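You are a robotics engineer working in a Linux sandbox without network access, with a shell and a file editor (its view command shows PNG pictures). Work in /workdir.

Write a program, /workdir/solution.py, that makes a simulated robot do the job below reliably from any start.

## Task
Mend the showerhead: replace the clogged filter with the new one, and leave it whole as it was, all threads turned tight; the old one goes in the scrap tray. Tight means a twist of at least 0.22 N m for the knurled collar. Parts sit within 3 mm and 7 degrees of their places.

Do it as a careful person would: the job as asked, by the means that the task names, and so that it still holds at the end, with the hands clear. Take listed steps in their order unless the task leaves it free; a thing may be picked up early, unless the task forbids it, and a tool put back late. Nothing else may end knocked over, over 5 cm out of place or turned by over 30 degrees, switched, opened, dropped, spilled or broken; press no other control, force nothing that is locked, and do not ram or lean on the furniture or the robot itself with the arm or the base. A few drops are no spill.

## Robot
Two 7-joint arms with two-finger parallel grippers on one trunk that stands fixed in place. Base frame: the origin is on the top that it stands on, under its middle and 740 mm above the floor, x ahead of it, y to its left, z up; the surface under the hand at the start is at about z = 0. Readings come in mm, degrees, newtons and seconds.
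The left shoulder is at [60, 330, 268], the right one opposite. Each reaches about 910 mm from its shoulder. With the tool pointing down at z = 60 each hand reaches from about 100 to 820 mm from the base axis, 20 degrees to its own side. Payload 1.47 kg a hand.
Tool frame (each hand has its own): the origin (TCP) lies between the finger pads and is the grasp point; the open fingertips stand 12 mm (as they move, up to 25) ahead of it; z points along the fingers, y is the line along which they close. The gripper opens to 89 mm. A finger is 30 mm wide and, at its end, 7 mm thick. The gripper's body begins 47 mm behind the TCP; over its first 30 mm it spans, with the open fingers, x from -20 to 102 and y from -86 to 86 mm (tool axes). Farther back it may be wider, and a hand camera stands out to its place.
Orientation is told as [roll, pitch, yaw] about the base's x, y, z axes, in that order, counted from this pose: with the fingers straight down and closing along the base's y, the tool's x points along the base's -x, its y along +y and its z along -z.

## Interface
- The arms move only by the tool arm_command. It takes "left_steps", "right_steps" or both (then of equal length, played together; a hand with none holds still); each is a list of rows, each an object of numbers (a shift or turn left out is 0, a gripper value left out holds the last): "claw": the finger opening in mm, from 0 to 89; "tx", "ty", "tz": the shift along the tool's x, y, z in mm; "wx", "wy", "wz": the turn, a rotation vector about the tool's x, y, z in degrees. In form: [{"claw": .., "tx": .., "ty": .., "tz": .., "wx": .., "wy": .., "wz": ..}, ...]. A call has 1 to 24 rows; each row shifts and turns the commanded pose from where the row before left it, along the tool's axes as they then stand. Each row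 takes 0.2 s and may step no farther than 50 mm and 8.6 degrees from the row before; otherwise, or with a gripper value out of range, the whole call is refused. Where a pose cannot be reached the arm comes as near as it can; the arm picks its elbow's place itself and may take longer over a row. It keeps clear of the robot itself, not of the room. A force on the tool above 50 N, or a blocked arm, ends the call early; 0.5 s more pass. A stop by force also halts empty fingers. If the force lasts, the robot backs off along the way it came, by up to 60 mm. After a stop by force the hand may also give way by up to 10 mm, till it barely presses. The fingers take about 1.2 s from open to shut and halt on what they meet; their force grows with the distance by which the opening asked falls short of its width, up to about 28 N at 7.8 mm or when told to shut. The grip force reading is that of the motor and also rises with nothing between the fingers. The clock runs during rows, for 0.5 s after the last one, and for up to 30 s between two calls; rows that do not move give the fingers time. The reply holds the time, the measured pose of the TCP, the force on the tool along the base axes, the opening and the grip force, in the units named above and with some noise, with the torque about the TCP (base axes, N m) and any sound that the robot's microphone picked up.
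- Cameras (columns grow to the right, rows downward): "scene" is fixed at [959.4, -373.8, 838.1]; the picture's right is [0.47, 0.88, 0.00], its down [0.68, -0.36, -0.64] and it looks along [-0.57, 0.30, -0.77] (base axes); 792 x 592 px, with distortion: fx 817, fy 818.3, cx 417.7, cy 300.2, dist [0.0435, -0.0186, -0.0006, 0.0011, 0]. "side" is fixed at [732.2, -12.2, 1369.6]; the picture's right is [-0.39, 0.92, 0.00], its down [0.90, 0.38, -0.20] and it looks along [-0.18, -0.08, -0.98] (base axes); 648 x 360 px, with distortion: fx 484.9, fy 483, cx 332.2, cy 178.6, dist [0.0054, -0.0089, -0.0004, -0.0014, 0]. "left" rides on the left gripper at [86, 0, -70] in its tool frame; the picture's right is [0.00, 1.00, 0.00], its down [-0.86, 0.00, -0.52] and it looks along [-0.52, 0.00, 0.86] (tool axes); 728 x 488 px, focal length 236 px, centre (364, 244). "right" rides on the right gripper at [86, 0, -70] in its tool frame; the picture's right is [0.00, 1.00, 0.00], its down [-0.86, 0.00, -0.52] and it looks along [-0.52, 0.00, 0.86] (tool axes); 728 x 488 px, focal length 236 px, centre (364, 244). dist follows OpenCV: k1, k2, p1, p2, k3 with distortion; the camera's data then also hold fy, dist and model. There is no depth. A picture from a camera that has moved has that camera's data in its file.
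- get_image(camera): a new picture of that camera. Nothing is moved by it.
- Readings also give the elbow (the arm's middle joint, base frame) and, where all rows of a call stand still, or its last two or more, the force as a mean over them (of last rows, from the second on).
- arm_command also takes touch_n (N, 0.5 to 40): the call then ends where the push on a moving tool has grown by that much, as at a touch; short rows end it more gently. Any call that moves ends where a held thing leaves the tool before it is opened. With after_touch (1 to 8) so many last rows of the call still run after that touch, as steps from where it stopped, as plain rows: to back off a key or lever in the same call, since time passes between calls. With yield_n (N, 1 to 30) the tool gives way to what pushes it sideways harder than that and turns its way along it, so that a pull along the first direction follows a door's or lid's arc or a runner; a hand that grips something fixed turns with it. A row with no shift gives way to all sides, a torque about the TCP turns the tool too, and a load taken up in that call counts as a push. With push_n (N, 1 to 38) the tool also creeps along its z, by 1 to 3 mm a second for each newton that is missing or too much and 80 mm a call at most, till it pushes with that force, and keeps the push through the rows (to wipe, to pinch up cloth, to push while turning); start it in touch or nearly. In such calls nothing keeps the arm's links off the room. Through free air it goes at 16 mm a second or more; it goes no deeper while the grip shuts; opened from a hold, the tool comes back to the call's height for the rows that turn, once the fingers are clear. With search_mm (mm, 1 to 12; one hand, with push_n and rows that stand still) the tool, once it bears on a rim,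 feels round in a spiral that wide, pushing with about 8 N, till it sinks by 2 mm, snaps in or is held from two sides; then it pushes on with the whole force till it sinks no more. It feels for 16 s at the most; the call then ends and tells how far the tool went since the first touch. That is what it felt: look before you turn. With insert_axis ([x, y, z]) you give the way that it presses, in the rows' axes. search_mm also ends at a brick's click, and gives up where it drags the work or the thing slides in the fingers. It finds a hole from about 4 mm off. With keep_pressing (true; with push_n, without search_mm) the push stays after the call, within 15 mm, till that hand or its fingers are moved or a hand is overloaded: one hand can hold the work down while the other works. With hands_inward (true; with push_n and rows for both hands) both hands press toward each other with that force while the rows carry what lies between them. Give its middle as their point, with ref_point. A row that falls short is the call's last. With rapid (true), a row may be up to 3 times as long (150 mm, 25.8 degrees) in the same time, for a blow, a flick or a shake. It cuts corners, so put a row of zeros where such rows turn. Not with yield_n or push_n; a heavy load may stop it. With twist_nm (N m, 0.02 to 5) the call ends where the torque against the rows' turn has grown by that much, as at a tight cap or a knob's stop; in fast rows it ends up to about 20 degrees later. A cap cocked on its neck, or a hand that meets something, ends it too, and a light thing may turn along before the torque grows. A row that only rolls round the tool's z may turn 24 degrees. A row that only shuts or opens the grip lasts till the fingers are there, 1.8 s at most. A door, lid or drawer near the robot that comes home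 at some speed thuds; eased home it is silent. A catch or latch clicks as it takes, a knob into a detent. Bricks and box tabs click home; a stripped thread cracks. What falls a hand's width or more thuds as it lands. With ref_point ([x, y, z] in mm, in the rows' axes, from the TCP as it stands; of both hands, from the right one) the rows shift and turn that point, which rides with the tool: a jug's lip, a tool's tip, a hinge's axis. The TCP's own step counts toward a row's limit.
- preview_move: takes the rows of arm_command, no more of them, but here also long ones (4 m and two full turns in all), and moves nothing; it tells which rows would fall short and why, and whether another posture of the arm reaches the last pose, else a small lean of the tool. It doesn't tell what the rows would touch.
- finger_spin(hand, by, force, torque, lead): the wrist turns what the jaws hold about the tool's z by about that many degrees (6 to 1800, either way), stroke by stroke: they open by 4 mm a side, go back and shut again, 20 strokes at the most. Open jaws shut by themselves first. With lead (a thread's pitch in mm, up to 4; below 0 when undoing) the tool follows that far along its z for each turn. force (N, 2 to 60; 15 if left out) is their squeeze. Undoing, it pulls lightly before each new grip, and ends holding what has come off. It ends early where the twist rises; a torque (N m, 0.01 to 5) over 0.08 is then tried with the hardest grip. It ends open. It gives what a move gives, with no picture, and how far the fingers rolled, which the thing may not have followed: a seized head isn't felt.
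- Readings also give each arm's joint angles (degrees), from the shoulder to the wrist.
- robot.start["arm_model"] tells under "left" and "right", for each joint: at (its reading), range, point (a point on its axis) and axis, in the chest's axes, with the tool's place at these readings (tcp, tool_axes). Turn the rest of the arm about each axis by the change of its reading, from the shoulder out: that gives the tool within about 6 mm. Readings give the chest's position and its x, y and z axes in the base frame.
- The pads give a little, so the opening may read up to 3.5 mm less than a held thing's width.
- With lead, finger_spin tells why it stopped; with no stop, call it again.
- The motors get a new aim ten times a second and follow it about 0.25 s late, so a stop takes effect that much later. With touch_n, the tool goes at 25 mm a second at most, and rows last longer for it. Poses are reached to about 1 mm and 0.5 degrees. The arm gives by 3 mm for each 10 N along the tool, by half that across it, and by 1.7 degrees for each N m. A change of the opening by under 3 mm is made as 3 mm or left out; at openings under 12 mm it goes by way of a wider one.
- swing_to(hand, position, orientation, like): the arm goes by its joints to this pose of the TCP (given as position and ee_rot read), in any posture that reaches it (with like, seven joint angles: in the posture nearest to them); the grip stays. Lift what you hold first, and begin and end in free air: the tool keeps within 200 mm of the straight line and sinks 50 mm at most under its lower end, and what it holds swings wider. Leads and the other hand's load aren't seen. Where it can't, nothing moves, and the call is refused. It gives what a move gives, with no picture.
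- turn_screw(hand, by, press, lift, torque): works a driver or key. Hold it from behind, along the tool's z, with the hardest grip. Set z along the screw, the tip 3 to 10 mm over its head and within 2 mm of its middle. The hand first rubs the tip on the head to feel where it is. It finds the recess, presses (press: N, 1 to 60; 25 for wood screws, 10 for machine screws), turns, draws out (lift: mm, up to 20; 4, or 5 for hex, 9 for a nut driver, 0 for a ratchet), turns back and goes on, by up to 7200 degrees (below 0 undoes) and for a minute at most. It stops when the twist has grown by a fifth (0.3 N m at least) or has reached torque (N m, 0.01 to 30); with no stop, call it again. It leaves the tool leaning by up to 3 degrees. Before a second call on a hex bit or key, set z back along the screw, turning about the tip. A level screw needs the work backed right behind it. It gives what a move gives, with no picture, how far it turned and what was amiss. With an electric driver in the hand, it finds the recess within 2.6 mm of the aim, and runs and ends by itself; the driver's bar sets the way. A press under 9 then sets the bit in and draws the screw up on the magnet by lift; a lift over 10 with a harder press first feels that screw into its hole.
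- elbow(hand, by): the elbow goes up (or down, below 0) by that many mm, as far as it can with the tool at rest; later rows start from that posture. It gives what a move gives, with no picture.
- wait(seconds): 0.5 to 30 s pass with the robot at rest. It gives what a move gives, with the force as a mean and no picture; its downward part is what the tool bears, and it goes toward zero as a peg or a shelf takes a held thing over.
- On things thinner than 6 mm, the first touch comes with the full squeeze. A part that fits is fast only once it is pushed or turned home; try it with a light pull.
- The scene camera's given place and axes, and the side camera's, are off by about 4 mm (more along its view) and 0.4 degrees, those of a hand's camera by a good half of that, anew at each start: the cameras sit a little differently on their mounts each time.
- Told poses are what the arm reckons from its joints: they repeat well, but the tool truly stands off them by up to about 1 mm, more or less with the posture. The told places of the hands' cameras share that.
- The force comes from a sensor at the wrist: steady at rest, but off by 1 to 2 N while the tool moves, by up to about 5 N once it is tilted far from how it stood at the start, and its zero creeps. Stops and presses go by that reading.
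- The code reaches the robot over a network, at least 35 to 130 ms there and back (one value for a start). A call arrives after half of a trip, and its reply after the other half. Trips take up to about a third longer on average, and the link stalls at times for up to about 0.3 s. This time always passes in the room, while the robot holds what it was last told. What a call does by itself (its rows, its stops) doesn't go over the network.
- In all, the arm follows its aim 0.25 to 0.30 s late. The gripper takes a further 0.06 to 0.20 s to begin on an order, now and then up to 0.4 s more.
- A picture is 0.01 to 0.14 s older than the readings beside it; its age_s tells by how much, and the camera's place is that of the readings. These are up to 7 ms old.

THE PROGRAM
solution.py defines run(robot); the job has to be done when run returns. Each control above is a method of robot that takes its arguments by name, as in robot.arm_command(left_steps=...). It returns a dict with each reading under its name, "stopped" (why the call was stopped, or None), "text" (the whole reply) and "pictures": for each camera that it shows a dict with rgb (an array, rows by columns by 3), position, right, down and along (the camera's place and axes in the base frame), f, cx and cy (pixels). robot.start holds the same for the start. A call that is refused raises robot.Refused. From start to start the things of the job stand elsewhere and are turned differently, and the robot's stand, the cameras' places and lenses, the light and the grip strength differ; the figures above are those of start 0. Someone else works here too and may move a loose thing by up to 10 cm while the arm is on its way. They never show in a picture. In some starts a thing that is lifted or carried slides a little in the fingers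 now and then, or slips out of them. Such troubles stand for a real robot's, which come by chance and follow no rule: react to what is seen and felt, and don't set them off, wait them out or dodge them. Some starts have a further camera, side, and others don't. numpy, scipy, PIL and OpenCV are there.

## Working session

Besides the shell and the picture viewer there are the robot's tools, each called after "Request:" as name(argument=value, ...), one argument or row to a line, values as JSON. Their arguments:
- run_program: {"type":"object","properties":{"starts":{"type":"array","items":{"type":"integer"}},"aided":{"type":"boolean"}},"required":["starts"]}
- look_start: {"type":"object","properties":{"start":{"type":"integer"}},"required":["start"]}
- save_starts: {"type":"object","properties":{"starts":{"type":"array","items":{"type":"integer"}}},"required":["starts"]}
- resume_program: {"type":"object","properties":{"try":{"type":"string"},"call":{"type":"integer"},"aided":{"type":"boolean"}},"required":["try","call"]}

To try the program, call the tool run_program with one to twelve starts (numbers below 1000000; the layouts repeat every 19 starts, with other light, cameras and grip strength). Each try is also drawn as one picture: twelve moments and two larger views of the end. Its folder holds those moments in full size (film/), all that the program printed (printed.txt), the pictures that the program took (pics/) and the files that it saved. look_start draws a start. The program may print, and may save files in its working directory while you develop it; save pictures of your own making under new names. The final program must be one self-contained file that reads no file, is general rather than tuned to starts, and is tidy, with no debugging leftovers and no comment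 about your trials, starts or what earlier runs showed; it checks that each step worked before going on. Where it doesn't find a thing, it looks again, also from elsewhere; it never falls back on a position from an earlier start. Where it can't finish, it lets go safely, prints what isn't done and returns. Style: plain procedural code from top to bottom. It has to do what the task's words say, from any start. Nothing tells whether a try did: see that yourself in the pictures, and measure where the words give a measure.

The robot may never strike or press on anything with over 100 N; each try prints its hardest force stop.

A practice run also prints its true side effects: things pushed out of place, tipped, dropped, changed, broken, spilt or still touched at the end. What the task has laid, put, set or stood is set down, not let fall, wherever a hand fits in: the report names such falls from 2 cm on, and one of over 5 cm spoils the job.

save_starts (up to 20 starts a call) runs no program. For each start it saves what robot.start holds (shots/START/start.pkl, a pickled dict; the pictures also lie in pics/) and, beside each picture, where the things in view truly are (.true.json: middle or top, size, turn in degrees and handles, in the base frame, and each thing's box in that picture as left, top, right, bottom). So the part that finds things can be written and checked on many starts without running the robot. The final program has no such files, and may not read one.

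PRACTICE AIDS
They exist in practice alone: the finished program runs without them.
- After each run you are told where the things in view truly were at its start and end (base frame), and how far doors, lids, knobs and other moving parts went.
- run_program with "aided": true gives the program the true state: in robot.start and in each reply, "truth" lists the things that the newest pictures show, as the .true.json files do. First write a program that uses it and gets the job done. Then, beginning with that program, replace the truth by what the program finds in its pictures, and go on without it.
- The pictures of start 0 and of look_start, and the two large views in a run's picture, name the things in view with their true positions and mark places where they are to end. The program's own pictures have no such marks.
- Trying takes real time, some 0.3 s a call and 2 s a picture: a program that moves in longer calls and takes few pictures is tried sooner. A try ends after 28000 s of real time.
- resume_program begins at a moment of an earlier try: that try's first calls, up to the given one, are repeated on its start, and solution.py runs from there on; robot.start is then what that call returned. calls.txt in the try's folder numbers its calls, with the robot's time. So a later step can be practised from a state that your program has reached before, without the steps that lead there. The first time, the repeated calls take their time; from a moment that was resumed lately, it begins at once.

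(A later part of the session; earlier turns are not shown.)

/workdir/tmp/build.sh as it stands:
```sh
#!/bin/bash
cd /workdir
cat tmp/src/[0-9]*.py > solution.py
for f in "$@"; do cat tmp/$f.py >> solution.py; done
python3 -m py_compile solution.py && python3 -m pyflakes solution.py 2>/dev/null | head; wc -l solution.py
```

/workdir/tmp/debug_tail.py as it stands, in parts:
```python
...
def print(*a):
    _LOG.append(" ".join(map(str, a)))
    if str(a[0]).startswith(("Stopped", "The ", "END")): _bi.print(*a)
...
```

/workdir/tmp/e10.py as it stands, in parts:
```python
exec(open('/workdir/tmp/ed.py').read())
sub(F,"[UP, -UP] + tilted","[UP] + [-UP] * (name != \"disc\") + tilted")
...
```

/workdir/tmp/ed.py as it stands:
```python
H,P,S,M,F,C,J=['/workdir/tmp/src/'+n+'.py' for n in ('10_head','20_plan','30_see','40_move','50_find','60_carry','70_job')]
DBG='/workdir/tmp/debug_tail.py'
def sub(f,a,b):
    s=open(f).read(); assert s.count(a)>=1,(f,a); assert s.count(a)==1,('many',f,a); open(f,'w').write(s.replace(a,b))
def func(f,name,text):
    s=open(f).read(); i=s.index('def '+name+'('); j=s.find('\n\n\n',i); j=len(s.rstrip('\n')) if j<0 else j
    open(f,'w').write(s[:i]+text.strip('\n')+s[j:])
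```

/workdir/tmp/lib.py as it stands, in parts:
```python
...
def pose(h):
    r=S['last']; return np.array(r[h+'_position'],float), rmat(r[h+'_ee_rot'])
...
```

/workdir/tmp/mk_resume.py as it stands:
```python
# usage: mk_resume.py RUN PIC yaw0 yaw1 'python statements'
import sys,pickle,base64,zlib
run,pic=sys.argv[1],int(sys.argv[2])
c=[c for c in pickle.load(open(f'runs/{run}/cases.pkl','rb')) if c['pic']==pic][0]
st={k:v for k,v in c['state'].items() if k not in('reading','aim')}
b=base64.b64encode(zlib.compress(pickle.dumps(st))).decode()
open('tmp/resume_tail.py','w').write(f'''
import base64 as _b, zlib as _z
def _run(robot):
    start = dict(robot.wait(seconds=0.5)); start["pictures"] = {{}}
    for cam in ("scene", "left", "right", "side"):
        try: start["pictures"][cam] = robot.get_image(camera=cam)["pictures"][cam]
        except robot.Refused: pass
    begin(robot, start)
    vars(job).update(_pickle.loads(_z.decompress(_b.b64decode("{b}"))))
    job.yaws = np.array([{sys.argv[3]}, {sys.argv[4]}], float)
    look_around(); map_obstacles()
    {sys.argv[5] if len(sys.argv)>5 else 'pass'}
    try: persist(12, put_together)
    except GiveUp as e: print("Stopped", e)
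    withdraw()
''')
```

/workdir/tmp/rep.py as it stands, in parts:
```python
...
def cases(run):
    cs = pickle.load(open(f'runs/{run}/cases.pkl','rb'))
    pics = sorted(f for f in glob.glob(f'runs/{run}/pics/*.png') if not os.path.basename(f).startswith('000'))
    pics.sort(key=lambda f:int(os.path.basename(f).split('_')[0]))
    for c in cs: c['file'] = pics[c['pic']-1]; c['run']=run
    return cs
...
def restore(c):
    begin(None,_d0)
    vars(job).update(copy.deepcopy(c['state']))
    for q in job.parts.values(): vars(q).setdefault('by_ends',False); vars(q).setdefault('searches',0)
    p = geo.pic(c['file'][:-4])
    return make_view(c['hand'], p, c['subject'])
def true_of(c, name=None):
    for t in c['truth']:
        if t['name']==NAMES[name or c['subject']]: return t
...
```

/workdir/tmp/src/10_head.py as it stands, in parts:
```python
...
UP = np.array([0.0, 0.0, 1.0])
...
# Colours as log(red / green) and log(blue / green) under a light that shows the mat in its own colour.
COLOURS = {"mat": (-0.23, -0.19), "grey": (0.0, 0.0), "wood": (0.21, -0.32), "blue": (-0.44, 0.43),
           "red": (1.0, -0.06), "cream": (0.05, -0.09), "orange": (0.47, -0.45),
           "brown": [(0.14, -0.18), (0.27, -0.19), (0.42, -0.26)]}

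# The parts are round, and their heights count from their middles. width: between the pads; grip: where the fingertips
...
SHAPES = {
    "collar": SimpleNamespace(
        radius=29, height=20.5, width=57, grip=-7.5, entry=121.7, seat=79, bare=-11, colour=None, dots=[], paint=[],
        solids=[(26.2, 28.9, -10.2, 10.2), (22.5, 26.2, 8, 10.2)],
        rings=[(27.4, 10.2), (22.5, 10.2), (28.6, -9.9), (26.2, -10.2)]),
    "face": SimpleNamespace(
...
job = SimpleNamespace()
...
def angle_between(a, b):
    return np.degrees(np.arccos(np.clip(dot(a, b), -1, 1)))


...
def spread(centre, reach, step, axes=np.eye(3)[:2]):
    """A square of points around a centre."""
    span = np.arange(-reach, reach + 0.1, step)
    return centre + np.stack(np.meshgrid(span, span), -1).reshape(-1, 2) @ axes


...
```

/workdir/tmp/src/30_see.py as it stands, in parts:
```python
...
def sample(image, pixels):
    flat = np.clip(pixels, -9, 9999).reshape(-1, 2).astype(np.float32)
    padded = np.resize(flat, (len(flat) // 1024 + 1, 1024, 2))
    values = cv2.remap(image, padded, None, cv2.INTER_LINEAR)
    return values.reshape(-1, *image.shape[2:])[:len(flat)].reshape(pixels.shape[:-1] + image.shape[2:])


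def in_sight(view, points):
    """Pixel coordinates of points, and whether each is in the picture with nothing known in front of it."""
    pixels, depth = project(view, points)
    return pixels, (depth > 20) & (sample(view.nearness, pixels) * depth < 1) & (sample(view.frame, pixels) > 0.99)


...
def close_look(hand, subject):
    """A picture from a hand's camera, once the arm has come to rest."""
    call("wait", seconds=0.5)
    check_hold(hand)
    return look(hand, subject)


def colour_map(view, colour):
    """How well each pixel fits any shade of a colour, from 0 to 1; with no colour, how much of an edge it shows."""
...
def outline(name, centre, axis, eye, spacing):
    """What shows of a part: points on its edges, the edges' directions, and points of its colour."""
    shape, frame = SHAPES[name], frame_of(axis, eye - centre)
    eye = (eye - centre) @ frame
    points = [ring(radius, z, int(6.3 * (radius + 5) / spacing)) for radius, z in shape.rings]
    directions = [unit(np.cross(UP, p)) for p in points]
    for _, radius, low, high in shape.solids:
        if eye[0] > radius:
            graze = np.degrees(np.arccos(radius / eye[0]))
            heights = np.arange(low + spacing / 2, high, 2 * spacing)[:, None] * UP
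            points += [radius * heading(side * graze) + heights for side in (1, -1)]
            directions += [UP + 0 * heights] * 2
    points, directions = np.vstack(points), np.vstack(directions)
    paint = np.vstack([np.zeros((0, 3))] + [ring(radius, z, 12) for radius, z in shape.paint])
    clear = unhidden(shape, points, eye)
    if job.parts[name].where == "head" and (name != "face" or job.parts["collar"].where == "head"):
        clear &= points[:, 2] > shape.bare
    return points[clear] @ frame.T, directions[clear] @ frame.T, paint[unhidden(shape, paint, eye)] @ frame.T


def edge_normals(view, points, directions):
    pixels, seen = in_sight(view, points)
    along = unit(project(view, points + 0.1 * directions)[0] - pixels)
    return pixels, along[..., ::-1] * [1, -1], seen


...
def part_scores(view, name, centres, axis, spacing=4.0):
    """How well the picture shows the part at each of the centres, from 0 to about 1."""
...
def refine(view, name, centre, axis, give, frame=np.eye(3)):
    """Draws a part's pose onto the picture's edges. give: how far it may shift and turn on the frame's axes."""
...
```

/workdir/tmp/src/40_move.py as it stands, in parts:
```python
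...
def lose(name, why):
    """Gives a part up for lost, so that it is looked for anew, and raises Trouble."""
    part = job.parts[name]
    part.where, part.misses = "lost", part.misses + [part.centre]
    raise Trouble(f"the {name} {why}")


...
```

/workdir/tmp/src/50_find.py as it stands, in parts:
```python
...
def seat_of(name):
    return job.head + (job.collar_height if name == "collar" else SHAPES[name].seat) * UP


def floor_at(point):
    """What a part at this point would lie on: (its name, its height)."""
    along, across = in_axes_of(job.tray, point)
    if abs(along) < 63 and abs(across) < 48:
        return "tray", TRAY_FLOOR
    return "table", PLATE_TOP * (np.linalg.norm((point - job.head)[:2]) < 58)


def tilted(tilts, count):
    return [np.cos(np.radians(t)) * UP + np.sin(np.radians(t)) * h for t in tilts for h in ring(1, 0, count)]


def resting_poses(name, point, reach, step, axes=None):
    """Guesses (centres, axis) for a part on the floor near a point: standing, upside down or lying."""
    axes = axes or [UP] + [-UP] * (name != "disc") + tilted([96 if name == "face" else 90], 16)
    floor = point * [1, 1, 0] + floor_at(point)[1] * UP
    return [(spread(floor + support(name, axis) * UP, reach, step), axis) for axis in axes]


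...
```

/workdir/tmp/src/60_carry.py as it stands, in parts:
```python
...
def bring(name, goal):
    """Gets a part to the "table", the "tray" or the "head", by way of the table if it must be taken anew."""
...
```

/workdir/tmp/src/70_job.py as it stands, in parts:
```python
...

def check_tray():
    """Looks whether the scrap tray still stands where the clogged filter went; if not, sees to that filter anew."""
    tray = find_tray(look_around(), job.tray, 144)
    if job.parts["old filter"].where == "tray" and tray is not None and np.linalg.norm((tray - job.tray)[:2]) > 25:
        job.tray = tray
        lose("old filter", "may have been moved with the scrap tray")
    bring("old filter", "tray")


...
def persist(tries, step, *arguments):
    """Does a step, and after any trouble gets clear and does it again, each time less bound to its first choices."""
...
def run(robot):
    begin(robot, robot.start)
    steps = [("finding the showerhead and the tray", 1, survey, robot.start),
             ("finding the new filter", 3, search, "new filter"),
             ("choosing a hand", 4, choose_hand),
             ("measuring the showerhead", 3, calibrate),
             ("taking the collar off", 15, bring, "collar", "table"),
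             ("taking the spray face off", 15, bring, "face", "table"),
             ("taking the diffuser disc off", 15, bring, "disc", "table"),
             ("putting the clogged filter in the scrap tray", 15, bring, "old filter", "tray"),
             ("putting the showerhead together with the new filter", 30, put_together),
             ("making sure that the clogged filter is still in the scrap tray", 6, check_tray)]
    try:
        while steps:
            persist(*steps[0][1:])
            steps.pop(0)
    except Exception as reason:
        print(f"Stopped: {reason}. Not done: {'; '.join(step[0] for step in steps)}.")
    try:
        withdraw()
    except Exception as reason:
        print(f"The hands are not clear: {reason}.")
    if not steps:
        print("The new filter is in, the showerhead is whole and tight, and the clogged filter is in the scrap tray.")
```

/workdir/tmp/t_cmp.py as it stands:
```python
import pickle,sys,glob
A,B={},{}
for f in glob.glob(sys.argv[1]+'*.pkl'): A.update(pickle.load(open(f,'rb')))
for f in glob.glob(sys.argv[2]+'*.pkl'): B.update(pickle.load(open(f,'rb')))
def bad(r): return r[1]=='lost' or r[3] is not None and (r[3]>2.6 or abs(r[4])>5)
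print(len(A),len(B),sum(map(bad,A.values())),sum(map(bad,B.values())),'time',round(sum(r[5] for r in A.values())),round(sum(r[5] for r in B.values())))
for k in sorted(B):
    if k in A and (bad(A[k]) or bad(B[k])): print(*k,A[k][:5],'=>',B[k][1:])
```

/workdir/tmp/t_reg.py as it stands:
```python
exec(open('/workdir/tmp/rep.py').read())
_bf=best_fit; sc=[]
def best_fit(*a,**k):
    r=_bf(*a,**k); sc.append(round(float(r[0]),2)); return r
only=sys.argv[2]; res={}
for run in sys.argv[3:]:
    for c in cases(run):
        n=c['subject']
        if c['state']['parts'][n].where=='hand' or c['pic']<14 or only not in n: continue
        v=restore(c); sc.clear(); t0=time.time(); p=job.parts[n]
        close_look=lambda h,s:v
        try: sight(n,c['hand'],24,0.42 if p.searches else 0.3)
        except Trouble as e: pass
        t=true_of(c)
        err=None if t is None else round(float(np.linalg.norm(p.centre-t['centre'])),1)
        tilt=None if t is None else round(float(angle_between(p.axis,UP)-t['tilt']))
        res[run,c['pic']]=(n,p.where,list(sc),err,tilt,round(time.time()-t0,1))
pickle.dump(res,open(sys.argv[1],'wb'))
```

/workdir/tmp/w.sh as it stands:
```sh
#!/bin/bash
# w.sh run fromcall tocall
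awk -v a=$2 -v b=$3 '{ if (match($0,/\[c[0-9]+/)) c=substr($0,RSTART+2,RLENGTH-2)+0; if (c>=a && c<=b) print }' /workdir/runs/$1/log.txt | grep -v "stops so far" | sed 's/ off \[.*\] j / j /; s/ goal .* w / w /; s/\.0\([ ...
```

```bash
cd /workdir; cat > tmp/t_col2.py <<'E'
exec(open('/workdir/tmp/rep.py').read())
name='new filter'; allc=[]
for run in sorted(os.path.basename(os.path.dirname(f)) for f in glob.glob('runs/*/cases.pkl')):
    if run<'027': continue
    cs=cases(run); n=0; out=[]
    for c in cs:
        t=true_of(c,name)
        if not t or c['subject']!=name or c['state']['parts'][name].where=='hand' or t['tilt']>2: continue
        p=c['state']['parts'][name]; mid=np.array(t['centre'],float)
        if np.linalg.norm(p.centre-mid)>20: continue
        v=restore(c)
        _,_,paint=outline(name,mid,UP,v.eye,3); px,seen=in_sight(v,mid+paint)
        if seen.sum()<5: continue
        ch=sample(v.chroma,px)[seen]; allc.append(ch)
        out.append('%.2f(%.2f,%.2f)'%(sample(colour_map(v,'blue'),px)[seen].mean(),*np.median(ch,0)))
    print(run,*out[:5])
E
python3 tmp/t_col2.py
```

```text
027_start13 0.72(-0.38,0.41) 0.45(-0.24,0.32) 0.18(0.02,-0.07) 0.42(-0.23,0.33) 0.43(-0.19,0.30)
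027_start15 0.69(-0.42,0.35) 0.59(-0.32,0.32) 0.31(-0.18,0.21) 0.37(-0.21,0.29) 0.34(-0.22,0.36)
027_start16 0.78(-0.45,0.41) 0.61(-0.33,0.35)
028_start0 0.45(-0.28,0.31) 0.54(-0.33,0.37) 0.74(-0.45,0.44) 0.76(-0.44,0.43) 0.34(-0.19,0.23)
028_start17 0.64(-0.48,0.51) 0.45(-0.26,0.34) 0.65(-0.47,0.44) 0.63(-0.51,0.44) 0.60(-0.48,0.53)
028_start18 0.43(-0.23,0.30) 0.64(-0.33,0.39) 0.45(-0.24,0.30) 0.45(-0.25,0.30) 0.61(-0.34,0.39)
028_start2 0.72(-0.40,0.41) 0.71(-0.38,0.40) 0.72(-0.42,0.41) 0.67(-0.38,0.39) 0.71(-0.39,0.40)
029_start0
030_start0 0.75(-0.45,0.46) 0.85(-0.46,0.46) 0.05(-0.24,-0.20) 0.75(-0.42,0.44) 0.60(-0.53,0.48)
031_start20 0.71(-0.35,0.40) 0.70(-0.36,0.43) 0.59(-0.35,0.41) 0.59(-0.52,0.50)
031_start22 0.76(-0.40,0.37) 0.76(-0.44,0.42) 0.51(-0.30,0.35) 0.71(-0.47,0.42)
031_start23 0.69(-0.35,0.40) 0.61(-0.32,0.37) 0.47(-0.28,0.31) 0.57(-0.55,0.50)
031_start24 0.75(-0.43,0.39) 0.68(-0.40,0.36) 0.62(-0.38,0.37) 0.64(-0.48,0.47)
031_start25 0.76(-0.42,0.47) 0.43(-0.24,0.35) 0.35(-0.23,0.29) 0.63(-0.48,0.48)
031_start26 0.72(-0.39,0.41) 0.72(-0.45,0.45) 0.53(-0.31,0.34) 0.36(-0.21,0.26) 0.46(-0.27,0.34)
033_start27 0.76(-0.42,0.44) 0.38(-0.23,0.30) 0.57(-0.32,0.42) 0.63(-0.52,0.47)
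033_start28 0.67(-0.50,0.46) 0.68(-0.50,0.45) 0.62(-0.50,0.44) 0.68(-0.51,0.45)
033_start29 0.64(-0.36,0.38) 0.67(-0.36,0.39) 0.55(-0.32,0.34) 0.67(-0.45,0.42)
033_start30
033_start31 0.68(-0.49,0.46) 0.74(-0.48,0.46) 0.61(-0.50,0.46) 0.79(-0.45,0.43)
033_start32
033_start33 0.41(-0.22,0.29) 0.25(-0.16,0.17)
033_start34 0.56(-0.31,0.39) 0.54(-0.28,0.39) 0.21(-0.15,0.23) 0.57(-0.55,0.51)
033_start35 0.46(-0.26,0.32) 0.72(-0.38,0.40) 0.70(-0.38,0.42) 0.67(-0.41,0.44) 0.66(-0.44,0.46)
```

```bash
cd /workdir; python3 - <<'E'
exec(open('/workdir/tmp/ed.py').read())
sub(H,'''COLOURS = {"mat": (-0.23, -0.19), "grey": (0.0, 0.0), "wood": (0.21, -0.32), "blue": (-0.44, 0.43),
           "red": (1.0, -0.06), "cream": (0.05, -0.09), "orange": (0.47, -0.45),
           "brown": [(0.14, -0.18), (0.27, -0.19), (0.42, -0.26)]}
''','''COLOURS = {"mat": (-0.23, -0.19), "grey": (0.0, 0.0), "wood": (0.21, -0.32), "red": (1.0, -0.06),
           "cream": (0.05, -0.09), "orange": (0.47, -0.45), "blue": [(-0.44, 0.43), (-0.25, 0.32)],
           "brown": [(0.14, -0.18), (0.27, -0.19), (0.42, -0.26)]}
''')
func(F,'sight','''
def poses_on_head(name):
    """Guesses for a part on the showerhead: at its seat, and otherwise too high, leaning, across it or upside down."""
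    seat = seat_of(name)
    places = np.vstack([spread(seat + z * UP, 9, 3) for z in np.arange(0, 135 - SHAPES[name].seat, 4)])
    crooked = [(places, axis) for axis in [UP] + tilted([15, 30], 8)]
    if "filter" in name:
        across = np.vstack([spread(job.head + z * UP, 18, 3) for z in (94, 98, 102)])
        crooked += [(across, axis) for axis in tilted([50, 70, 90, 115], 14)]
        crooked += [(spread(seat - z * UP, 3, 1), -UP) for z in (0, 8)]
    return [(spread(seat, 3, 0.75), UP)], crooked


def sight(name, hand, reach, least=0.3):
    """Measures a part in a close picture, as at rest or else as lying crooked; it is lost if it scores below least.

    A small reach only refines its pose.
    """
    part, view = job.parts[name], close_look(hand, name)
    view.wary = least > 0.3
    if part.where == "head":
        guesses, crooked = poses_on_head(name)
    elif reach > 8:
        guesses = resting_poses(name, part.centre, reach, 2)
        crooked = resting_poses(name, part.centre, reach, 3, tilted([18, 40, 62, 118, 160], 12))
    else:
        guesses, crooked = [(spread(part.centre, reach, 1), way * part.axis) for way in (1, -1)], []
    score, centre, axis = best_fit(view, name, guesses, (3, 3, 0.4, 1, 1, 6), near=None if crooked else part.centre)
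    if crooked and score < (0.8 if part.where == "head" else 0.7):
        other = best_fit(view, name, crooked + guesses, (4, 4, 4, 8, 8, 8), rough=score < 0.45 and "filter" in name)
        if other[0] > max(score + 0.1, 0.62 if part.where == "head" and other[2][2] < 0.75 else 0.4):
            score, centre, axis = other
    if score < least:
        if crooked:
            lose(name, "is not where it was expected")
        return
    part.centre, part.axis = centre, -axis if name == "disc" and axis[2] < 0 else axis
    if part.where != "head":
        part.where = floor_at(centre)[0]
''')
sub(J,'''def check_tray():
''','''def discard():
    """Gets the clogged filter into the tray. If it is lost on the way and does not show, that is put off."""
    part = job.parts["old filter"]
    try:
        bring("old filter", "tray")
    except GiveUp:
        if part.where != "lost":
            raise
        part.searches = 0


def check_tray():
''')
sub(J,'''("putting the clogged filter in the scrap tray", 15, bring, "old filter", "tray"),''','''("taking the clogged filter out", 15, discard),''')
sub(J,'''("making sure that the clogged filter is still in the scrap tray", 6, check_tray)]''','''("getting the clogged filter into the scrap tray", 10, check_tray)]''')
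sub(J,'''"""Looks whether the scrap tray still stands where the clogged filter went; if not, sees to that filter anew."""''','''"""Makes sure that the clogged filter is in the scrap tray, which may have been moved since."""''')
E
R1="028_start0 028_start17 028_start18 028_start2 031_start20 031_start22 031_start23 031_start24 031_start25"; R2="031_start26 $(cd runs; ls -d 033*)"
(python3 tmp/t_reg.py tmp/regB1.pkl filter $R1 & python3 tmp/t_reg.py tmp/regB2.pkl filter $R2; wait) 2>&1 | tail -3; python3 tmp/t_cmp.py tmp/regA tmp/regB
```

```text
<string>:664: RuntimeWarning: invalid value encountered in divide
<string>:664: RuntimeWarning: invalid value encountered in divide
152 152 30 26 time 242 308
028_start0 34 ('new filter', 'lost', [0.13, 0.29], 106.9, 0) => ('lost', [0.14, 0.39], 106.9, 0, 4.3)
028_start0 42 ('new filter', 'lost', [0.1, 0.19], 102.9, -91) => ('lost', [0.12, 0.29], 102.9, -91, 4.2)
028_start0 52 ('new filter', 'lost', [0.12, 0.19], 102.9, -91) => ('lost', [0.16, 0.45], 102.9, -91, 3.8)
028_start0 70 ('new filter', 'table', [0.57, 0.56], 1.3, -1) => ('table', [0.48, 0.5], 3.6, -1, 4.4)
028_start0 75 ('new filter', 'lost', [0.12, 0.22], 102.9, -91) => ('lost', [0.15, 0.34], 102.9, -91, 4.1)
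028_start0 80 ('new filter', 'lost', [0.3, 0.35], 44.6, -1) => ('table', [0.31, 0.45], 54.4, -25, 6.2)
028_start0 81 ('new filter', 'lost', [0.13, 0.2], 102.9, -91) => ('lost', [0.18, 0.49], 102.9, -91, 4.2)
028_start0 86 ('new filter', 'lost', [0.24, 0.41], 41.8, -1) => ('lost', [0.24, 0.41], 41.8, -1, 6.3)
028_start0 95 ('new filter', 'lost', [0.08, 0.18], 102.9, -91) => ('lost', [0.09, 0.42], 102.9, -91, 3.9)
028_start0 100 ('new filter', 'lost', [0.13, 0.22], 102.9, -91) => ('lost', [0.17, 0.36], 102.9, -91, 5.0)
028_start17 33 ('new filter', 'lost', [0.15, 0.24], 101.6, 0) => ('head', [0.21, 0.43], 103.2, 22, 4.0)
028_start2 38 ('new filter', 'lost', [0.12, 0.18], 133.1, 0) => ('lost', [0.13, 0.34], 133.1, 0, 3.9)
031_start23 41 ('new filter', 'head', [0.88], 2.8, 0) => ('head', [0.88], 2.8, 0, 0.2)
031_start24 35 ('old filter', 'lost', [0.11, 0.37], 105.0, 0) => ('lost', [0.12, 0.53], 105.0, 0, 4.8)
031_start26 39 ('new filter', 'head', [0.12, 0.9], 3.8, -1) => ('head', [0.15, 0.9], 4.5, -1, 4.9)
031_start26 40 ('new filter', 'head', [0.19, 0.82], 4.3, -1) => ('head', [0.2, 0.82], 0.7, 0, 4.4)
033_start30 41 ('old filter', 'lost', [0.23, 0.32], 214.6, 119) => ('lost', [0.33, 0.4], 214.6, 119, 6.4)
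033_start30 51 ('old filter', 'table', [0.32, 0.53], 25.0, -42) => ('tray', [0.38, 0.75], 10.1, -20, 6.9)
033_start30 52 ('old filter', 'lost', [0.17, 0.34], 25.0, -42) => ('tray', [0.31, 0.67], 2.2, -2, 6.7)
033_start30 59 ('old filter', 'lost', [0.26, 0.4], 132.4, 29) => ('lost', [0.29, 0.38], 132.4, 29, 5.9)
033_start32 35 ('old filter', 'lost', [0.28, 0.37], 8.3, -1) => ('tray', [0.4, 0.6], 13.4, 36, 5.8)
033_start33 26 ('old filter', 'lost', [0.35, 0.31], 9.9, -1) => ('tray', [0.39, 0.67], 2.5, -4, 5.8)
033_start33 44 ('new filter', 'table', [0.51, 0.62], 14.2, 41) => ('table', [0.74], 1.1, 0, 1.4)
033_start33 47 ('new filter', 'lost', [0.09, 0.32], 27.0, -66) => ('head', [0.1, 0.94], 0.9, -1, 4.2)
033_start33 51 ('new filter', 'lost', [0.07, 0.22], 27.0, -66) => ('head', [0.08, 0.81], 6.3, 50, 4.0)
033_start33 61 ('new filter', 'lost', [0.06, 0.24], 27.0, -66) => ('head', [0.07, 0.82], 6.3, 3, 4.6)
033_start33 65 ('new filter', 'lost', [0.1, 0.21], 27.0, -66) => ('head', [0.11, 0.95], 6.7, 49, 4.6)
033_start33 75 ('new filter', 'lost', [0.15, 0.27], 27.0, -66) => ('head', [0.15, 0.76], 6.3, 10, 4.6)
033_start33 79 ('new filter', 'lost', [0.11, 0.23], 27.0, -66) => ('head', [0.11, 0.82], 6.0, 60, 4.7)
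033_start34 38 ('old filter', 'tray', [0.35, 0.77], 7.7, -16) => ('tray', [0.4, 0.84], 16.9, -29, 6.5)
033_start35 24 ('new filter', 'lost', [0.03, 0.03], 93.0, 0) => ('lost', [0.03, 0.03], 93.0, 0, 7.8)
```

```bash
cd /workdir; cat > tmp/t_flip.py <<'E'
exec(open('/workdir/tmp/rep.py').read())
def parts(v,n,ce,ax):
    points,directions,paint=outline(n,ce,ax,v.eye,2)
    pixels,normals,seen=edge_normals(v,ce+points,directions)
    e,(nx,ny)=sample(v.edges,pixels),normals.T
    ag=(e[:,0]*(nx*nx-ny*ny)+e[:,1]*2*nx*ny); z=points@ax; nip=z>22.5
    f=lambda m:'%.2f/%d'%(ag[m&seen].mean() if (m&seen).any() else 0,(m&seen).sum())
    return f'score {part_scores(v,n,ce[None],ax,2)[0]:.2f} body {f(~nip)} nip {f(nip)} tilt {angle_between(ax,UP):.0f}'
for run in sys.argv[1:]:
  for c in cases(run):
    n=c['subject']; t=true_of(c)
    if 'filter' not in n or not t or c['state']['parts'][n].where=='hand' or not 20<t['tilt']<160: continue
    mid=np.array(t['centre'],float)
    if np.linalg.norm(mid-c['state']['parts'][n].centre)>35: continue
    v=restore(c); job.parts[n].where='table'; job.parts[n].axis=np.array([1.,0,0]); v.nearness[:]=restore(c).nearness; job.parts[n].where='table'; job.parts[n].axis=np.array([1.,0,0])
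    sc,ce,ax=best_fit(v,n,[(spread(mid,2,1),a) for a in tilted([t['tilt']],48)],(2,2,2,3,3,3))
    c2,a2=refine(v,n,ce-8*ax,-ax,np.array([4,4,4,8,8,8.]))
    c1,a1=refine(v,n,ce,ax,np.array([4,4,4,8,8,8.]))
    print(run,c['pic'],n[:3],'TRUE',parts(v,n,c1,a1),'| FLIP',parts(v,n,c2,a2))
E
python3 tmp/t_flip.py $(cd runs; ls -d 02[4-8]* 03[013]* | while read r; do [ -f $r/cases.pkl ] && echo $r; done) 2>&1 | tail -50
```

```text
027_start13 33 new TRUE score 0.92 body 0.81/211 nip 0.63/32 tilt 92 | FLIP score 0.80 body 0.80/199 nip 0.00/0 tilt 85
027_start13 44 new TRUE score 0.76 body 0.76/195 nip 0.00/0 tilt 92 | FLIP score 0.66 body 0.79/207 nip 0.09/32 tilt 86
027_start13 45 new TRUE score 0.72 body 0.66/213 nip 0.47/32 tilt 89 | FLIP score 0.68 body 0.62/209 nip 0.44/13 tilt 90
027_start13 46 new TRUE score 0.73 body 0.69/211 nip 0.44/29 tilt 88 | FLIP score 0.74 body 0.62/205 nip 0.93/5 tilt 91
027_start16 33 new TRUE score 0.73 body 0.61/190 nip 0.59/13 tilt 92 | FLIP score 0.50 body 0.69/213 nip -0.08/32 tilt 83
027_start16 34 new TRUE score 0.77 body 0.66/176 nip 0.58/11 tilt 91 | FLIP score 0.48 body 0.61/178 nip -0.05/15 tilt 87
028_start0 47 new TRUE score 0.63 body 0.47/186 nip 0.67/15 tilt 92 | FLIP score 0.33 body 0.45/188 nip -0.04/19 tilt 87
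028_start0 61 new TRUE score 0.54 body 0.53/188 nip 0.30/19 tilt 91 | FLIP score 0.44 body 0.55/188 nip 0.01/19 tilt 86
028_start0 70 new TRUE score 0.57 body 0.54/188 nip 0.36/19 tilt 90 | FLIP score 0.42 body 0.54/188 nip -0.02/19 tilt 87
030_start0 9 new TRUE score 0.05 body 0.08/179 nip 0.09/3 tilt 94 | FLIP score -0.01 body 0.05/179 nip 0.00/25 tilt 87
030_start0 10 new TRUE score 0.21 body 0.28/192 nip 0.00/0 tilt 92 | FLIP score 0.10 body 0.20/204 nip 0.05/32 tilt 87
030_start0 12 new TRUE score 0.69 body 0.51/176 nip 0.73/13 tilt 91 | FLIP score 0.49 body 0.52/178 nip 0.01/4 tilt 86
030_start0 13 new TRUE score 0.08 body 0.12/203 nip 0.00/0 tilt 93 | FLIP score 0.04 body 0.11/204 nip 0.05/32 tilt 86
030_start0 14 new TRUE score 0.06 body 0.08/182 nip 0.00/0 tilt 92 | FLIP score -0.06 body 0.06/204 nip -0.16/32 tilt 88
030_start0 16 new TRUE score 0.78 body 0.74/205 nip 0.48/32 tilt 90 | FLIP score 0.73 body 0.73/195 nip 0.00/0 tilt 87
030_start0 17 new TRUE score 0.13 body 0.13/203 nip 0.00/0 tilt 92 | FLIP score 0.04 body 0.13/204 nip -0.01/32 tilt 88
030_start0 18 new TRUE score 0.08 body 0.12/125 nip 0.05/1 tilt 91 | FLIP score 0.07 body 0.10/126 nip 0.00/0 tilt 90
033_start30 51 old TRUE score 0.75 body 0.75/203 nip 0.36/32 tilt 62 | FLIP score 0.76 body 0.76/187 nip 0.00/0 tilt 116
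033_start30 52 old TRUE score 0.67 body 0.51/211 nip 0.67/32 tilt 60 | FLIP score 0.49 body 0.48/207 nip 0.26/11 tilt 119
033_start32 35 old TRUE score 0.67 body 0.62/204 nip 0.44/32 tilt 92 | FLIP score 0.57 body 0.57/205 nip 0.00/0 tilt 86
033_start33 26 old TRUE score 0.67 body 0.54/211 nip 0.60/32 tilt 87 | FLIP score 0.42 body 0.47/207 nip 0.09/11 tilt 92
033_start33 42 old TRUE score 0.75 body 0.75/203 nip 0.00/0 tilt 89 | FLIP score 0.69 body 0.77/204 nip 0.20/32 tilt 89
033_start33 47 new TRUE score 0.78 body 0.62/205 nip 0.92/7 tilt 67 | FLIP score 0.72 body 0.60/204 nip 0.60/32 tilt 111
033_start33 51 new TRUE score 0.76 body 0.76/204 nip 0.37/32 tilt 66 | FLIP score 0.69 body 0.69/203 nip 0.00/0 tilt 112
033_start33 61 new TRUE score 0.62 body 0.50/182 nip 0.59/17 tilt 65 | FLIP score 0.65 body 0.53/178 nip 0.60/13 tilt 112
033_start33 65 new TRUE score 0.83 body 0.71/211 nip 0.62/32 tilt 64 | FLIP score 0.82 body 0.69/205 nip 0.79/7 tilt 115
033_start33 75 new TRUE score 0.69 body 0.58/182 nip 0.57/11 tilt 65 | FLIP score 0.68 body 0.69/211 nip 0.29/23 tilt 112
033_start33 79 new TRUE score 0.72 body 0.57/178 nip 0.69/15 tilt 65 | FLIP score 0.63 body 0.58/178 nip 0.40/15 tilt 114
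033_start34 38 old TRUE score 0.80 body 0.77/197 nip 0.45/32 tilt 55 | FLIP score 0.77 body 0.77/168 nip 0.00/0 tilt 124
```

```bash
cd /workdir; python3 - <<'E'
exec(open('/workdir/tmp/ed.py').read())
sub(F,'''        if other[0] > max(score + 0.1, 0.62 if part.where == "head" and other[2][2] < 0.75 else 0.4):
''','''        if other[0] > max(score + 0.1, 0.6 if part.where == "head" and "filter" in name else 0.4):
''')
sub('/workdir/tmp/mk_resume.py','''    try: persist(12, put_together)
''','''    try: persist(12, discard); persist(12, put_together); persist(10, check_tray)
''')
E
for r in 30 32 33; do grep -m1 "hand " runs/033_start$r/log.txt | head -1; grep -m1 "   hand " runs/033_start$r/log.txt; grep -B3 -A2 "TEST SLIP" runs/033_start$r/log.txt | cut -c1-170; done; sed -n 138,146p runs/033_start30/calls.txt | cut -c1-150
```

```text
== [c13 p6 t17] choose_hand [] cpu 11
   hand left [ 60. 180.] [0.0, 240.0]
   travel [c136 p20 t273] left [95.0, -149.0, 139.0, 0.0, -0.0, 120.0] off [1.0, 0.8, 0.7, 0.0, 0.0, 0.0] j [52.0, 10.0, 34.0, 122.0, -7.0, 50.0, 31.0] elb 26
   grip  [c138 p21 t274] old filter [0.63, 0.63] in hand [-0.7, -0.0, 34.0] -0.1 change [-0.5, -0.0, 0.2] -> [96.4, -147.3, 106.1] TRUE [97.0, -148.0, 106.0] tilt 0 yaw -
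   tray [c139 p22 t274] [82.0, -170.0, 57.5] was [84.0, -166.0, 57.5] [[88.0, -162.0, 4.0], None]
TEST SLIP [c141 p22 t279] old filter [96.0, -147.0, 90.0] pitch 0 w 0.0
   LOSE [c143 p22 t283] old filter slipped out of the fingers [] [96.1, -147.1, 90.0] TRUE [97.0, -148.0, 106.0] tilt 0 yaw -89.0
Trouble: the old filter slipped out of the fingers.
      preview: left hand would fall short: row 10, 11, 12, 13, 14, 15, 16, 17, 18, 19, 20, 21, 22, 23, 24 (row 10: the arm would meet the other arm; short by 7.0 mm and 7.0 degrees; another posture of the arm reaches the last pose)
   hand right [150. 270.] [90.0, 330.0]
   travel [c135 p20 t265] right [753.0, -75.0, 141.0, 0.0, 15.0, -150.0] off [-0.0, 0.3, -0.2, 0.0, -0.0, 0.0] j [4.0, 52.0, 28.0, 62.0, -23.0, 55.0, 0.0] elb 49
   grip  [c137 p21 t266] old filter [0.73, 0.73] in hand [-8.6, 0.1, 36.5] 14.9 change [-0.6, 0.1, 1.1] -> [753.5, -73.7, 104.3] TRUE [754.0, -74.0, 105.0] tilt 0 yaw 0.0
   tray [c138 p22 t266] [754.0, -74.0, 20.0] was [754.0, -74.0, 15.0] [[751.0, -78.0, 4.0], None]
TEST SLIP [c140 p22 t271] old filter [754.0, -74.0, 89.0] pitch 15 w 0.0
   LOSE [c142 p22 t275] old filter slipped out of the fingers [] [754.1, -73.5, 88.7] TRUE [754.0, -74.0, 105.0] tilt 0 yaw 0.0
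Trouble: the old filter slipped out of the fingers.
== [c13 p6 t18] choose_hand [] cpu 11
   hand right [190. 310.] [130.0, 370.0]
   travel [c132 p20 t266] right [174.0, -132.0, 139.0, 0.0, -0.0, -110.0] off [0.0, 0.0, 0.0, 0.0, 0.0, 0.0] j [49.0, -47.0, 12.0, 169.0, 10.0, 58.0, -18.0] elb 45
   grip  [c134 p21 t267] old filter [0.75, 0.74] in hand [-1.1, 0.1, 34.6] -0.4 change [-1.5, 0.1, 0.7] -> [173.5, -132.8, 104.8] TRUE [174.0, -132.0, 105.0] tilt 0 yaw -
   tray [c135 p22 t267] [172.0, -134.0, 125.0] was [174.0, -132.0, 122.5] [[172.0, -130.0, 4.0], None]
TEST SLIP [c137 p22 t273] old filter [173.0, -134.0, 90.0] pitch 0 w 0.0
   LOSE [c139 p22 t277] old filter slipped out of the fingers [] [173.0, -133.9, 89.7] TRUE [174.0, -132.0, 105.0] tilt 0 yaw -90.0
Trouble: the old filter slipped out of the fingers.
--
   travel [c213 p45 t413] right [160.0, 8.0, 192.0, 0.0, 0.0, -110.0] off [0.2, 0.3, 0.1, -0.1, 0.2, 0.0] j [45.0, -23.0, 27.0, 143.0, 12.0, 58.0, -7.0] elb 55
   grip  [c215 p46 t414] new filter [0.68, 0.67] in hand [-0.8, -0.2, 33.9] 0.0 change [-0.0, -0.1, -0.0] -> [159.5, 8.7, 158.1] TRUE [160.0, 10.0, 158.0] tilt 0 yaw -155
      move [c217 p46 t421] True [175.2, 50.4, 141.5, 0.2, 0.1, -110.0] goal [175.3, 50.8, 103.9, 0.0, 0.0, -110.0] F [0.1, -0.8, -0.9] T [0.12, 0.02, -0.01] w 33.9 [174.9
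TEST SLIP [c221 p46 t426] new filter [167.0, 29.0, 158.0] pitch 0 w 0.0
   LOSE [c223 p46 t430] new filter slipped out of the fingers [] [167.5, 29.0, 157.8] TRUE [160.0, 10.0, 158.0] tilt 0 yaw -155.0
Trouble: the new filter slipped out of the fingers.
138 273.9 s get_image
139 275.6 s get_image
140 277.5 s arm_command
141 279.1 s arm_command
142 281.8 s wait
143 283.4 s arm_command
144 283.5 s get_image
145 283.9 s get_image
146 284.2 s get_image
```

```bash
cd /workdir; python3 tmp/mk_resume.py 033_start33 46 190 310 'p=job.parts["new filter"]; p.where,p.centre,p.axis,p.misses,p.searches="lost",np.array([167.5,29,158]),UP,[np.array([167.5,29,158])],0'; tmp/build.sh debug_tail resume_tail
```

```text
1779 solution.py
```

Request:
resume_program(
  try="033_start33",
  call=223,
  aided=true,
)

```text
start 33: the program ran to its end; ended at 642 s after 106 calls; force stops 0; side effects: none; picture: runs/034_start33/film.png
truly, at the start (base frame, mm): new filter middle [272.0, 133.0, 30.0], turned -155.0 degrees; spray face middle [175.0, 50.0, 96.0], turned -90.0 degrees; knurled collar middle [175.0, 50.0, 79.0], turned -90.0 degrees; scrap tray top [172.0, -130.0, 4.0], turned -58.0 degrees; leaflet middle [492.0, 64.0, 133.0], turned -89.0 degrees; tape measure middle [545.0, -230.0, 33.0], turned -3.0 degrees; scrap tray middle [172.0, -130.0, 14.0], turned -58.0 degrees
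truly, at the end (base frame, mm): new filter middle [165.0, 40.0, 97.0], turned 168.0 degrees; diffuser disc middle [248.0, 146.0, 5.0], turned -130.0 degrees; spray face middle [80.0, 122.0, 15.0], turned -110.0 degrees; knurled collar middle [295.0, -22.0, 10.0], turned 5.0 degrees; clogged filter middle [202.0, -155.0, 21.0], turned -108.0 degrees; scrap tray top [177.0, -130.0, 4.0], turned -58.0 degrees; leaflet middle [492.0, 64.0, 133.0], turned -89.0 degrees; scrap tray middle [177.0, -130.0, 14.0], turned -58.0 degrees; tape measure middle [545.0, -230.0, 33.0], turned -3.0 degrees
truly, parts that move: small spray bottle trigger turns from 0 (shut) to 20 (open) degrees: -0 at the start, -0 to -0 on the way, -0 at the end
solution.py:664: RuntimeWarning: invalid value encountered in divide
  scores = agreement.sum(1) / np.maximum(seen.sum(1), 0.6 * len(points))
Stopped the new filter lies otherwise than was thought
END [c106 p26 t642] cpu 113
```

```bash
cd /workdir; tmp/w.sh 034_start33 0 200 150 | grep -v "^travel\|^make_way"
```

```text
== [c9 p8 t432] discard [] cpu 3
== [c9 p8 t432] put_together [] cpu 3
sight [c14 p9 t439] new filter right [0.1,0.94] head [167,42.2,100.8] [-0.67,-0.65,0.37] TRUE [165,40,97] tilt 66 yaw 168.0
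sight [c20 p10 t455] new filter right [0.34,0.89] head [170,44.6,98.4] [0.63,0.66,-0.41] TRUE [165,40,97] tilt 66 yaw 168.0
Trouble: the new filter lies otherwise than was thought.
sight [c25 p11 t469] new filter right [0.1,0.73] head [160.5,35.8,93.8] [-0.61,-0.63,0.48] TRUE [165,40,97] tilt 66 yaw 168.0
Trouble: the new filter lies otherwise than was thought.
sight [c31 p12 t482] new filter right [0.21,0.92] head [169.5,44.7,97.6] [0.65,0.65,-0.4] TRUE [165,40,97] tilt 66 yaw 168.0
Trouble: the new filter lies otherwise than was thought.
sight [c37 p13 t496] new filter right [0.07,0.7] head [160.1,35.3,93.3] [-0.63,-0.61,0.48] TRUE [165,40,97] tilt 66 yaw 168.0
Trouble: the new filter lies otherwise than was thought.
sight [c43 p14 t510] new filter right [0.21,0.95] head [169.5,44.9,94.7] [0.67,0.65,-0.36] TRUE [165,40,97] tilt 66 yaw 168.0
Trouble: the new filter lies otherwise than was thought.
sight [c48 p15 t523] new filter right [0.17,0.89] head [168,42.4,101.6] [-0.69,-0.63,0.37] TRUE [165,40,97] tilt 66 yaw 168.0
Trouble: the new filter lies otherwise than was thought.
sight [c53 p16 t536] new filter right [0.35,nan] head [177.2,52,74] [-0,0,1] TRUE [165,40,97] tilt 66 yaw 168.0
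Trouble: the new filter lies otherwise than was thought.
sight [c58 p17 t545] disc right [0.96] table [174.3,169.8,4.5] [0,0,1] TRUE [175,170,5] tilt 0 yaw -90.0
move [c60 p17 t551] False [174.6,169.5,25.3,0,0,-125] w 54.0 
sight [c62 p18 t552] disc right [0.94] table [174.3,169.8,4.5] [0,0,1] TRUE [175,170,5] tilt 0 yaw -90.0
grip  [c68 p19 t562] disc [0.86,0.86] in hand [-0,0.1,21.1] 0.3 change [-0.1,0.1,0.1] -> [138,24,133] TRUE [138,24,133] tilt 0 yaw -110.0
sight [c70 p20 t565] new filter right [0.25,0.87] head [174.8,48.5,97.1] [0.57,0.69,-0.44] TRUE [165,40,97] tilt 66 yaw 168.0
Trouble: the new filter does not sit in its place.
grip  [c74 p21 t574] disc [0.85,0.85] in hand [-0.4,0.1,21.4] 0.3 change [-0.3,0,0.3] -> [246,145.8,79] TRUE [247,146,79] tilt 0 yaw -130.0
move [c76 p21 t581] True [246.8,146.2,25.6,0,0.4,-164.9] w 35.6 [246.6,146,4.2]
sight [c79 p22 t583] disc right [0.95] table [246.9,146.2,4.5] [0,-0,1] TRUE [248,146,5] tilt 0 yaw -130.0
sight [c85 p23 t594] new filter right [0.07,0.77] head [160,34.9,93.1] [-0.56,-0.63,0.53] TRUE [165,40,97] tilt 66 yaw 168.0
Trouble: the new filter lies otherwise than was thought.
sight [c92 p24 t607] new filter right [0.27,0.93] head [170.1,44.5,97.4] [0.64,0.68,-0.37] TRUE [165,40,97] tilt 66 yaw 168.0
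Trouble: the new filter lies otherwise than was thought.
sight [c97 p25 t620] new filter right [0.1,0.75] head [160.8,36.5,94.1] [-0.59,-0.64,0.49] TRUE [165,40,97] tilt 66 yaw 168.0
Trouble: the new filter lies otherwise than was thought.
sight [c103 p26 t633] new filter right [0.3,0.94] head [169.8,44.7,96] [0.65,0.66,-0.38] TRUE [165,40,97] tilt 66 yaw 168.0
Trouble: the new filter lies otherwise than was thought.
Stopped the new filter lies otherwise than was thought
== [c103 p26 t633] get_clear [] cpu 112
END [c106 p26 t642] cpu 113
```

```bash
cd /workdir; python3 - <<'E'
exec(open('/workdir/tmp/ed.py').read())
sub(S,'''    if job.parts[name].where == "head" and (name != "face" or job.parts["collar"].where == "head"):
        clear &= points[:, 2] > shape.bare
''','''    sunk = job.parts[name].where == "head" and abs(axis[2]) > 0.75
    if sunk and (name != "face" or job.parts["collar"].where == "head"):
        clear &= points[:, 2] * np.sign(axis[2]) > shape.bare
''')
sub(S,'''np.maximum(seen.sum(1), 0.6 * len(points))''','''np.maximum(seen.sum(1), 0.6 * len(points) + 0.1)''')
E
python3 tmp/t_reg.py tmp/regC1.pkl filter 033_start33 028_start17 031_start24 028_start0 > /dev/null 2>&1 &
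cat > tmp/t_r34.py <<'E'
exec(open('/workdir/tmp/rep.py').read())
_bf=best_fit; sc=[]
def best_fit(*a,**k):
    r=_bf(*a,**k); sc.append(round(float(r[0]),2)); return r
for c in cases(sys.argv[1]):
    n=c['subject']
    if 'filter' not in n or c['state']['parts'][n].where=='hand': continue
    v=restore(c); sc.clear(); p=job.parts[n]; close_look=lambda h,s:v
    try: sight(n,c['hand'],24)
    except Trouble: pass
    print(c['pic'],sc,p.where,p.centre.round(1),p.axis.round(2),true_of(c)['centre'])
E
ls runs/034_start33/pics | head -5; python3 tmp/t_r34.py 034_start33; wait; python3 tmp/t_cmp.py tmp/regB tmp/regC
```

```text
264_scene.json
264_scene.png
265_left.json
265_left.png
266_right.json
9 [0.17, 0.78] head [164.9  40.2  97.5] [-0.64 -0.66  0.4 ] [165.0, 40.0, 97.0]
10 [0.34, 0.82] head [164.2  39.3  97.4] [-0.63 -0.64  0.43] [165.0, 40.0, 97.0]
11 [0.1, 0.65] head [158.4  33.3  92.1] [-0.59 -0.59  0.55] [165.0, 40.0, 97.0]
12 [0.21, 0.79] head [164.2  39.2  96.7] [-0.63 -0.65  0.43] [165.0, 40.0, 97.0]
13 [0.07, 0.64] head [160.6  36.   93.9] [-0.6  -0.63  0.49] [165.0, 40.0, 97.0]
14 [0.21, 0.81] head [163.9  39.2  96.7] [-0.64 -0.64  0.43] [165.0, 40.0, 97.0]
15 [0.17, 0.85] head [169.8  44.8  93.8] [ 0.65  0.66 -0.38] [165.0, 40.0, 97.0]
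16 [0.35, 0.85] head [164.2  39.1  97.2] [-0.64 -0.64  0.43] [165.0, 40.0, 97.0]
20 [0.25, 0.63] head [170.3  45.   93.9] [ 0.63  0.68 -0.37] [165.0, 40.0, 97.0]
23 [0.07, 0.66] head [164.4  39.   88.3] [ 0.64  0.6  -0.48] [165.0, 40.0, 97.0]
24 [0.27, 0.8] head [164.2  39.3  96.6] [-0.64 -0.64  0.43] [165.0, 40.0, 97.0]
25 [0.1, 0.63] head [169.   44.9  93. ] [ 0.67  0.62 -0.39] [165.0, 40.0, 97.0]
26 [0.3, 0.81] head [164.2  39.2  97. ] [-0.64 -0.64  0.42] [165.0, 40.0, 97.0]
152 53 26 15 time 308 154
028_start0 34 ('new filter', 'lost', [0.14, 0.39], 106.9, 0) => ('lost', [0.14, 0.33], 106.9, 0, 5.2)
028_start0 42 ('new filter', 'lost', [0.12, 0.29], 102.9, -91) => ('lost', [0.12, 0.27], 102.9, -91, 5.4)
028_start0 52 ('new filter', 'lost', [0.16, 0.45], 102.9, -91) => ('lost', [0.16, 0.31], 102.9, -91, 5.5)
028_start0 70 ('new filter', 'table', [0.48, 0.5], 3.6, -1) => ('table', [0.48, 0.5], 3.6, -1, 3.7)
028_start0 75 ('new filter', 'lost', [0.15, 0.34], 102.9, -91) => ('lost', [0.15, 0.34], 102.9, -91, 5.5)
028_start0 80 ('new filter', 'table', [0.31, 0.45], 54.4, -25) => ('table', [0.31, 0.45], 54.4, -25, 6.2)
028_start0 81 ('new filter', 'lost', [0.18, 0.49], 102.9, -91) => ('lost', [0.18, 0.28], 102.9, -91, 5.3)
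028_start0 86 ('new filter', 'lost', [0.24, 0.41], 41.8, -1) => ('lost', [0.24, 0.41], 41.8, -1, 5.7)
028_start0 95 ('new filter', 'lost', [0.09, 0.42], 102.9, -91) => ('lost', [0.09, 0.38], 102.9, -91, 5.3)
028_start0 100 ('new filter', 'lost', [0.17, 0.36], 102.9, -91) => ('lost', [0.17, 0.36], 102.9, -91, 4.7)
028_start17 33 ('new filter', 'head', [0.21, 0.43], 103.2, 22) => ('lost', [0.21, 0.45], 101.6, 0, 5.5)
031_start24 35 ('old filter', 'lost', [0.12, 0.53], 105.0, 0) => ('head', [0.12, 0.6], 105.8, 166, 6.1)
033_start33 51 ('new filter', 'head', [0.08, 0.81], 6.3, 50) => ('head', [0.08, 0.76], 1.2, 0, 5.1)
033_start33 61 ('new filter', 'head', [0.07, 0.82], 6.3, 3) => ('head', [0.07, 0.64], 7.4, 47, 5.4)
033_start33 65 ('new filter', 'head', [0.11, 0.95], 6.7, 49) => ('head', [0.11, 0.82], 6.8, 49, 5.2)
033_start33 75 ('new filter', 'head', [0.15, 0.76], 6.3, 10) => ('head', [0.15, 0.75], 8.0, 43, 4.9)
033_start33 79 ('new filter', 'head', [0.11, 0.82], 6.0, 60) => ('head', [0.11, 0.74], 1.8, -1, 5.7)
```

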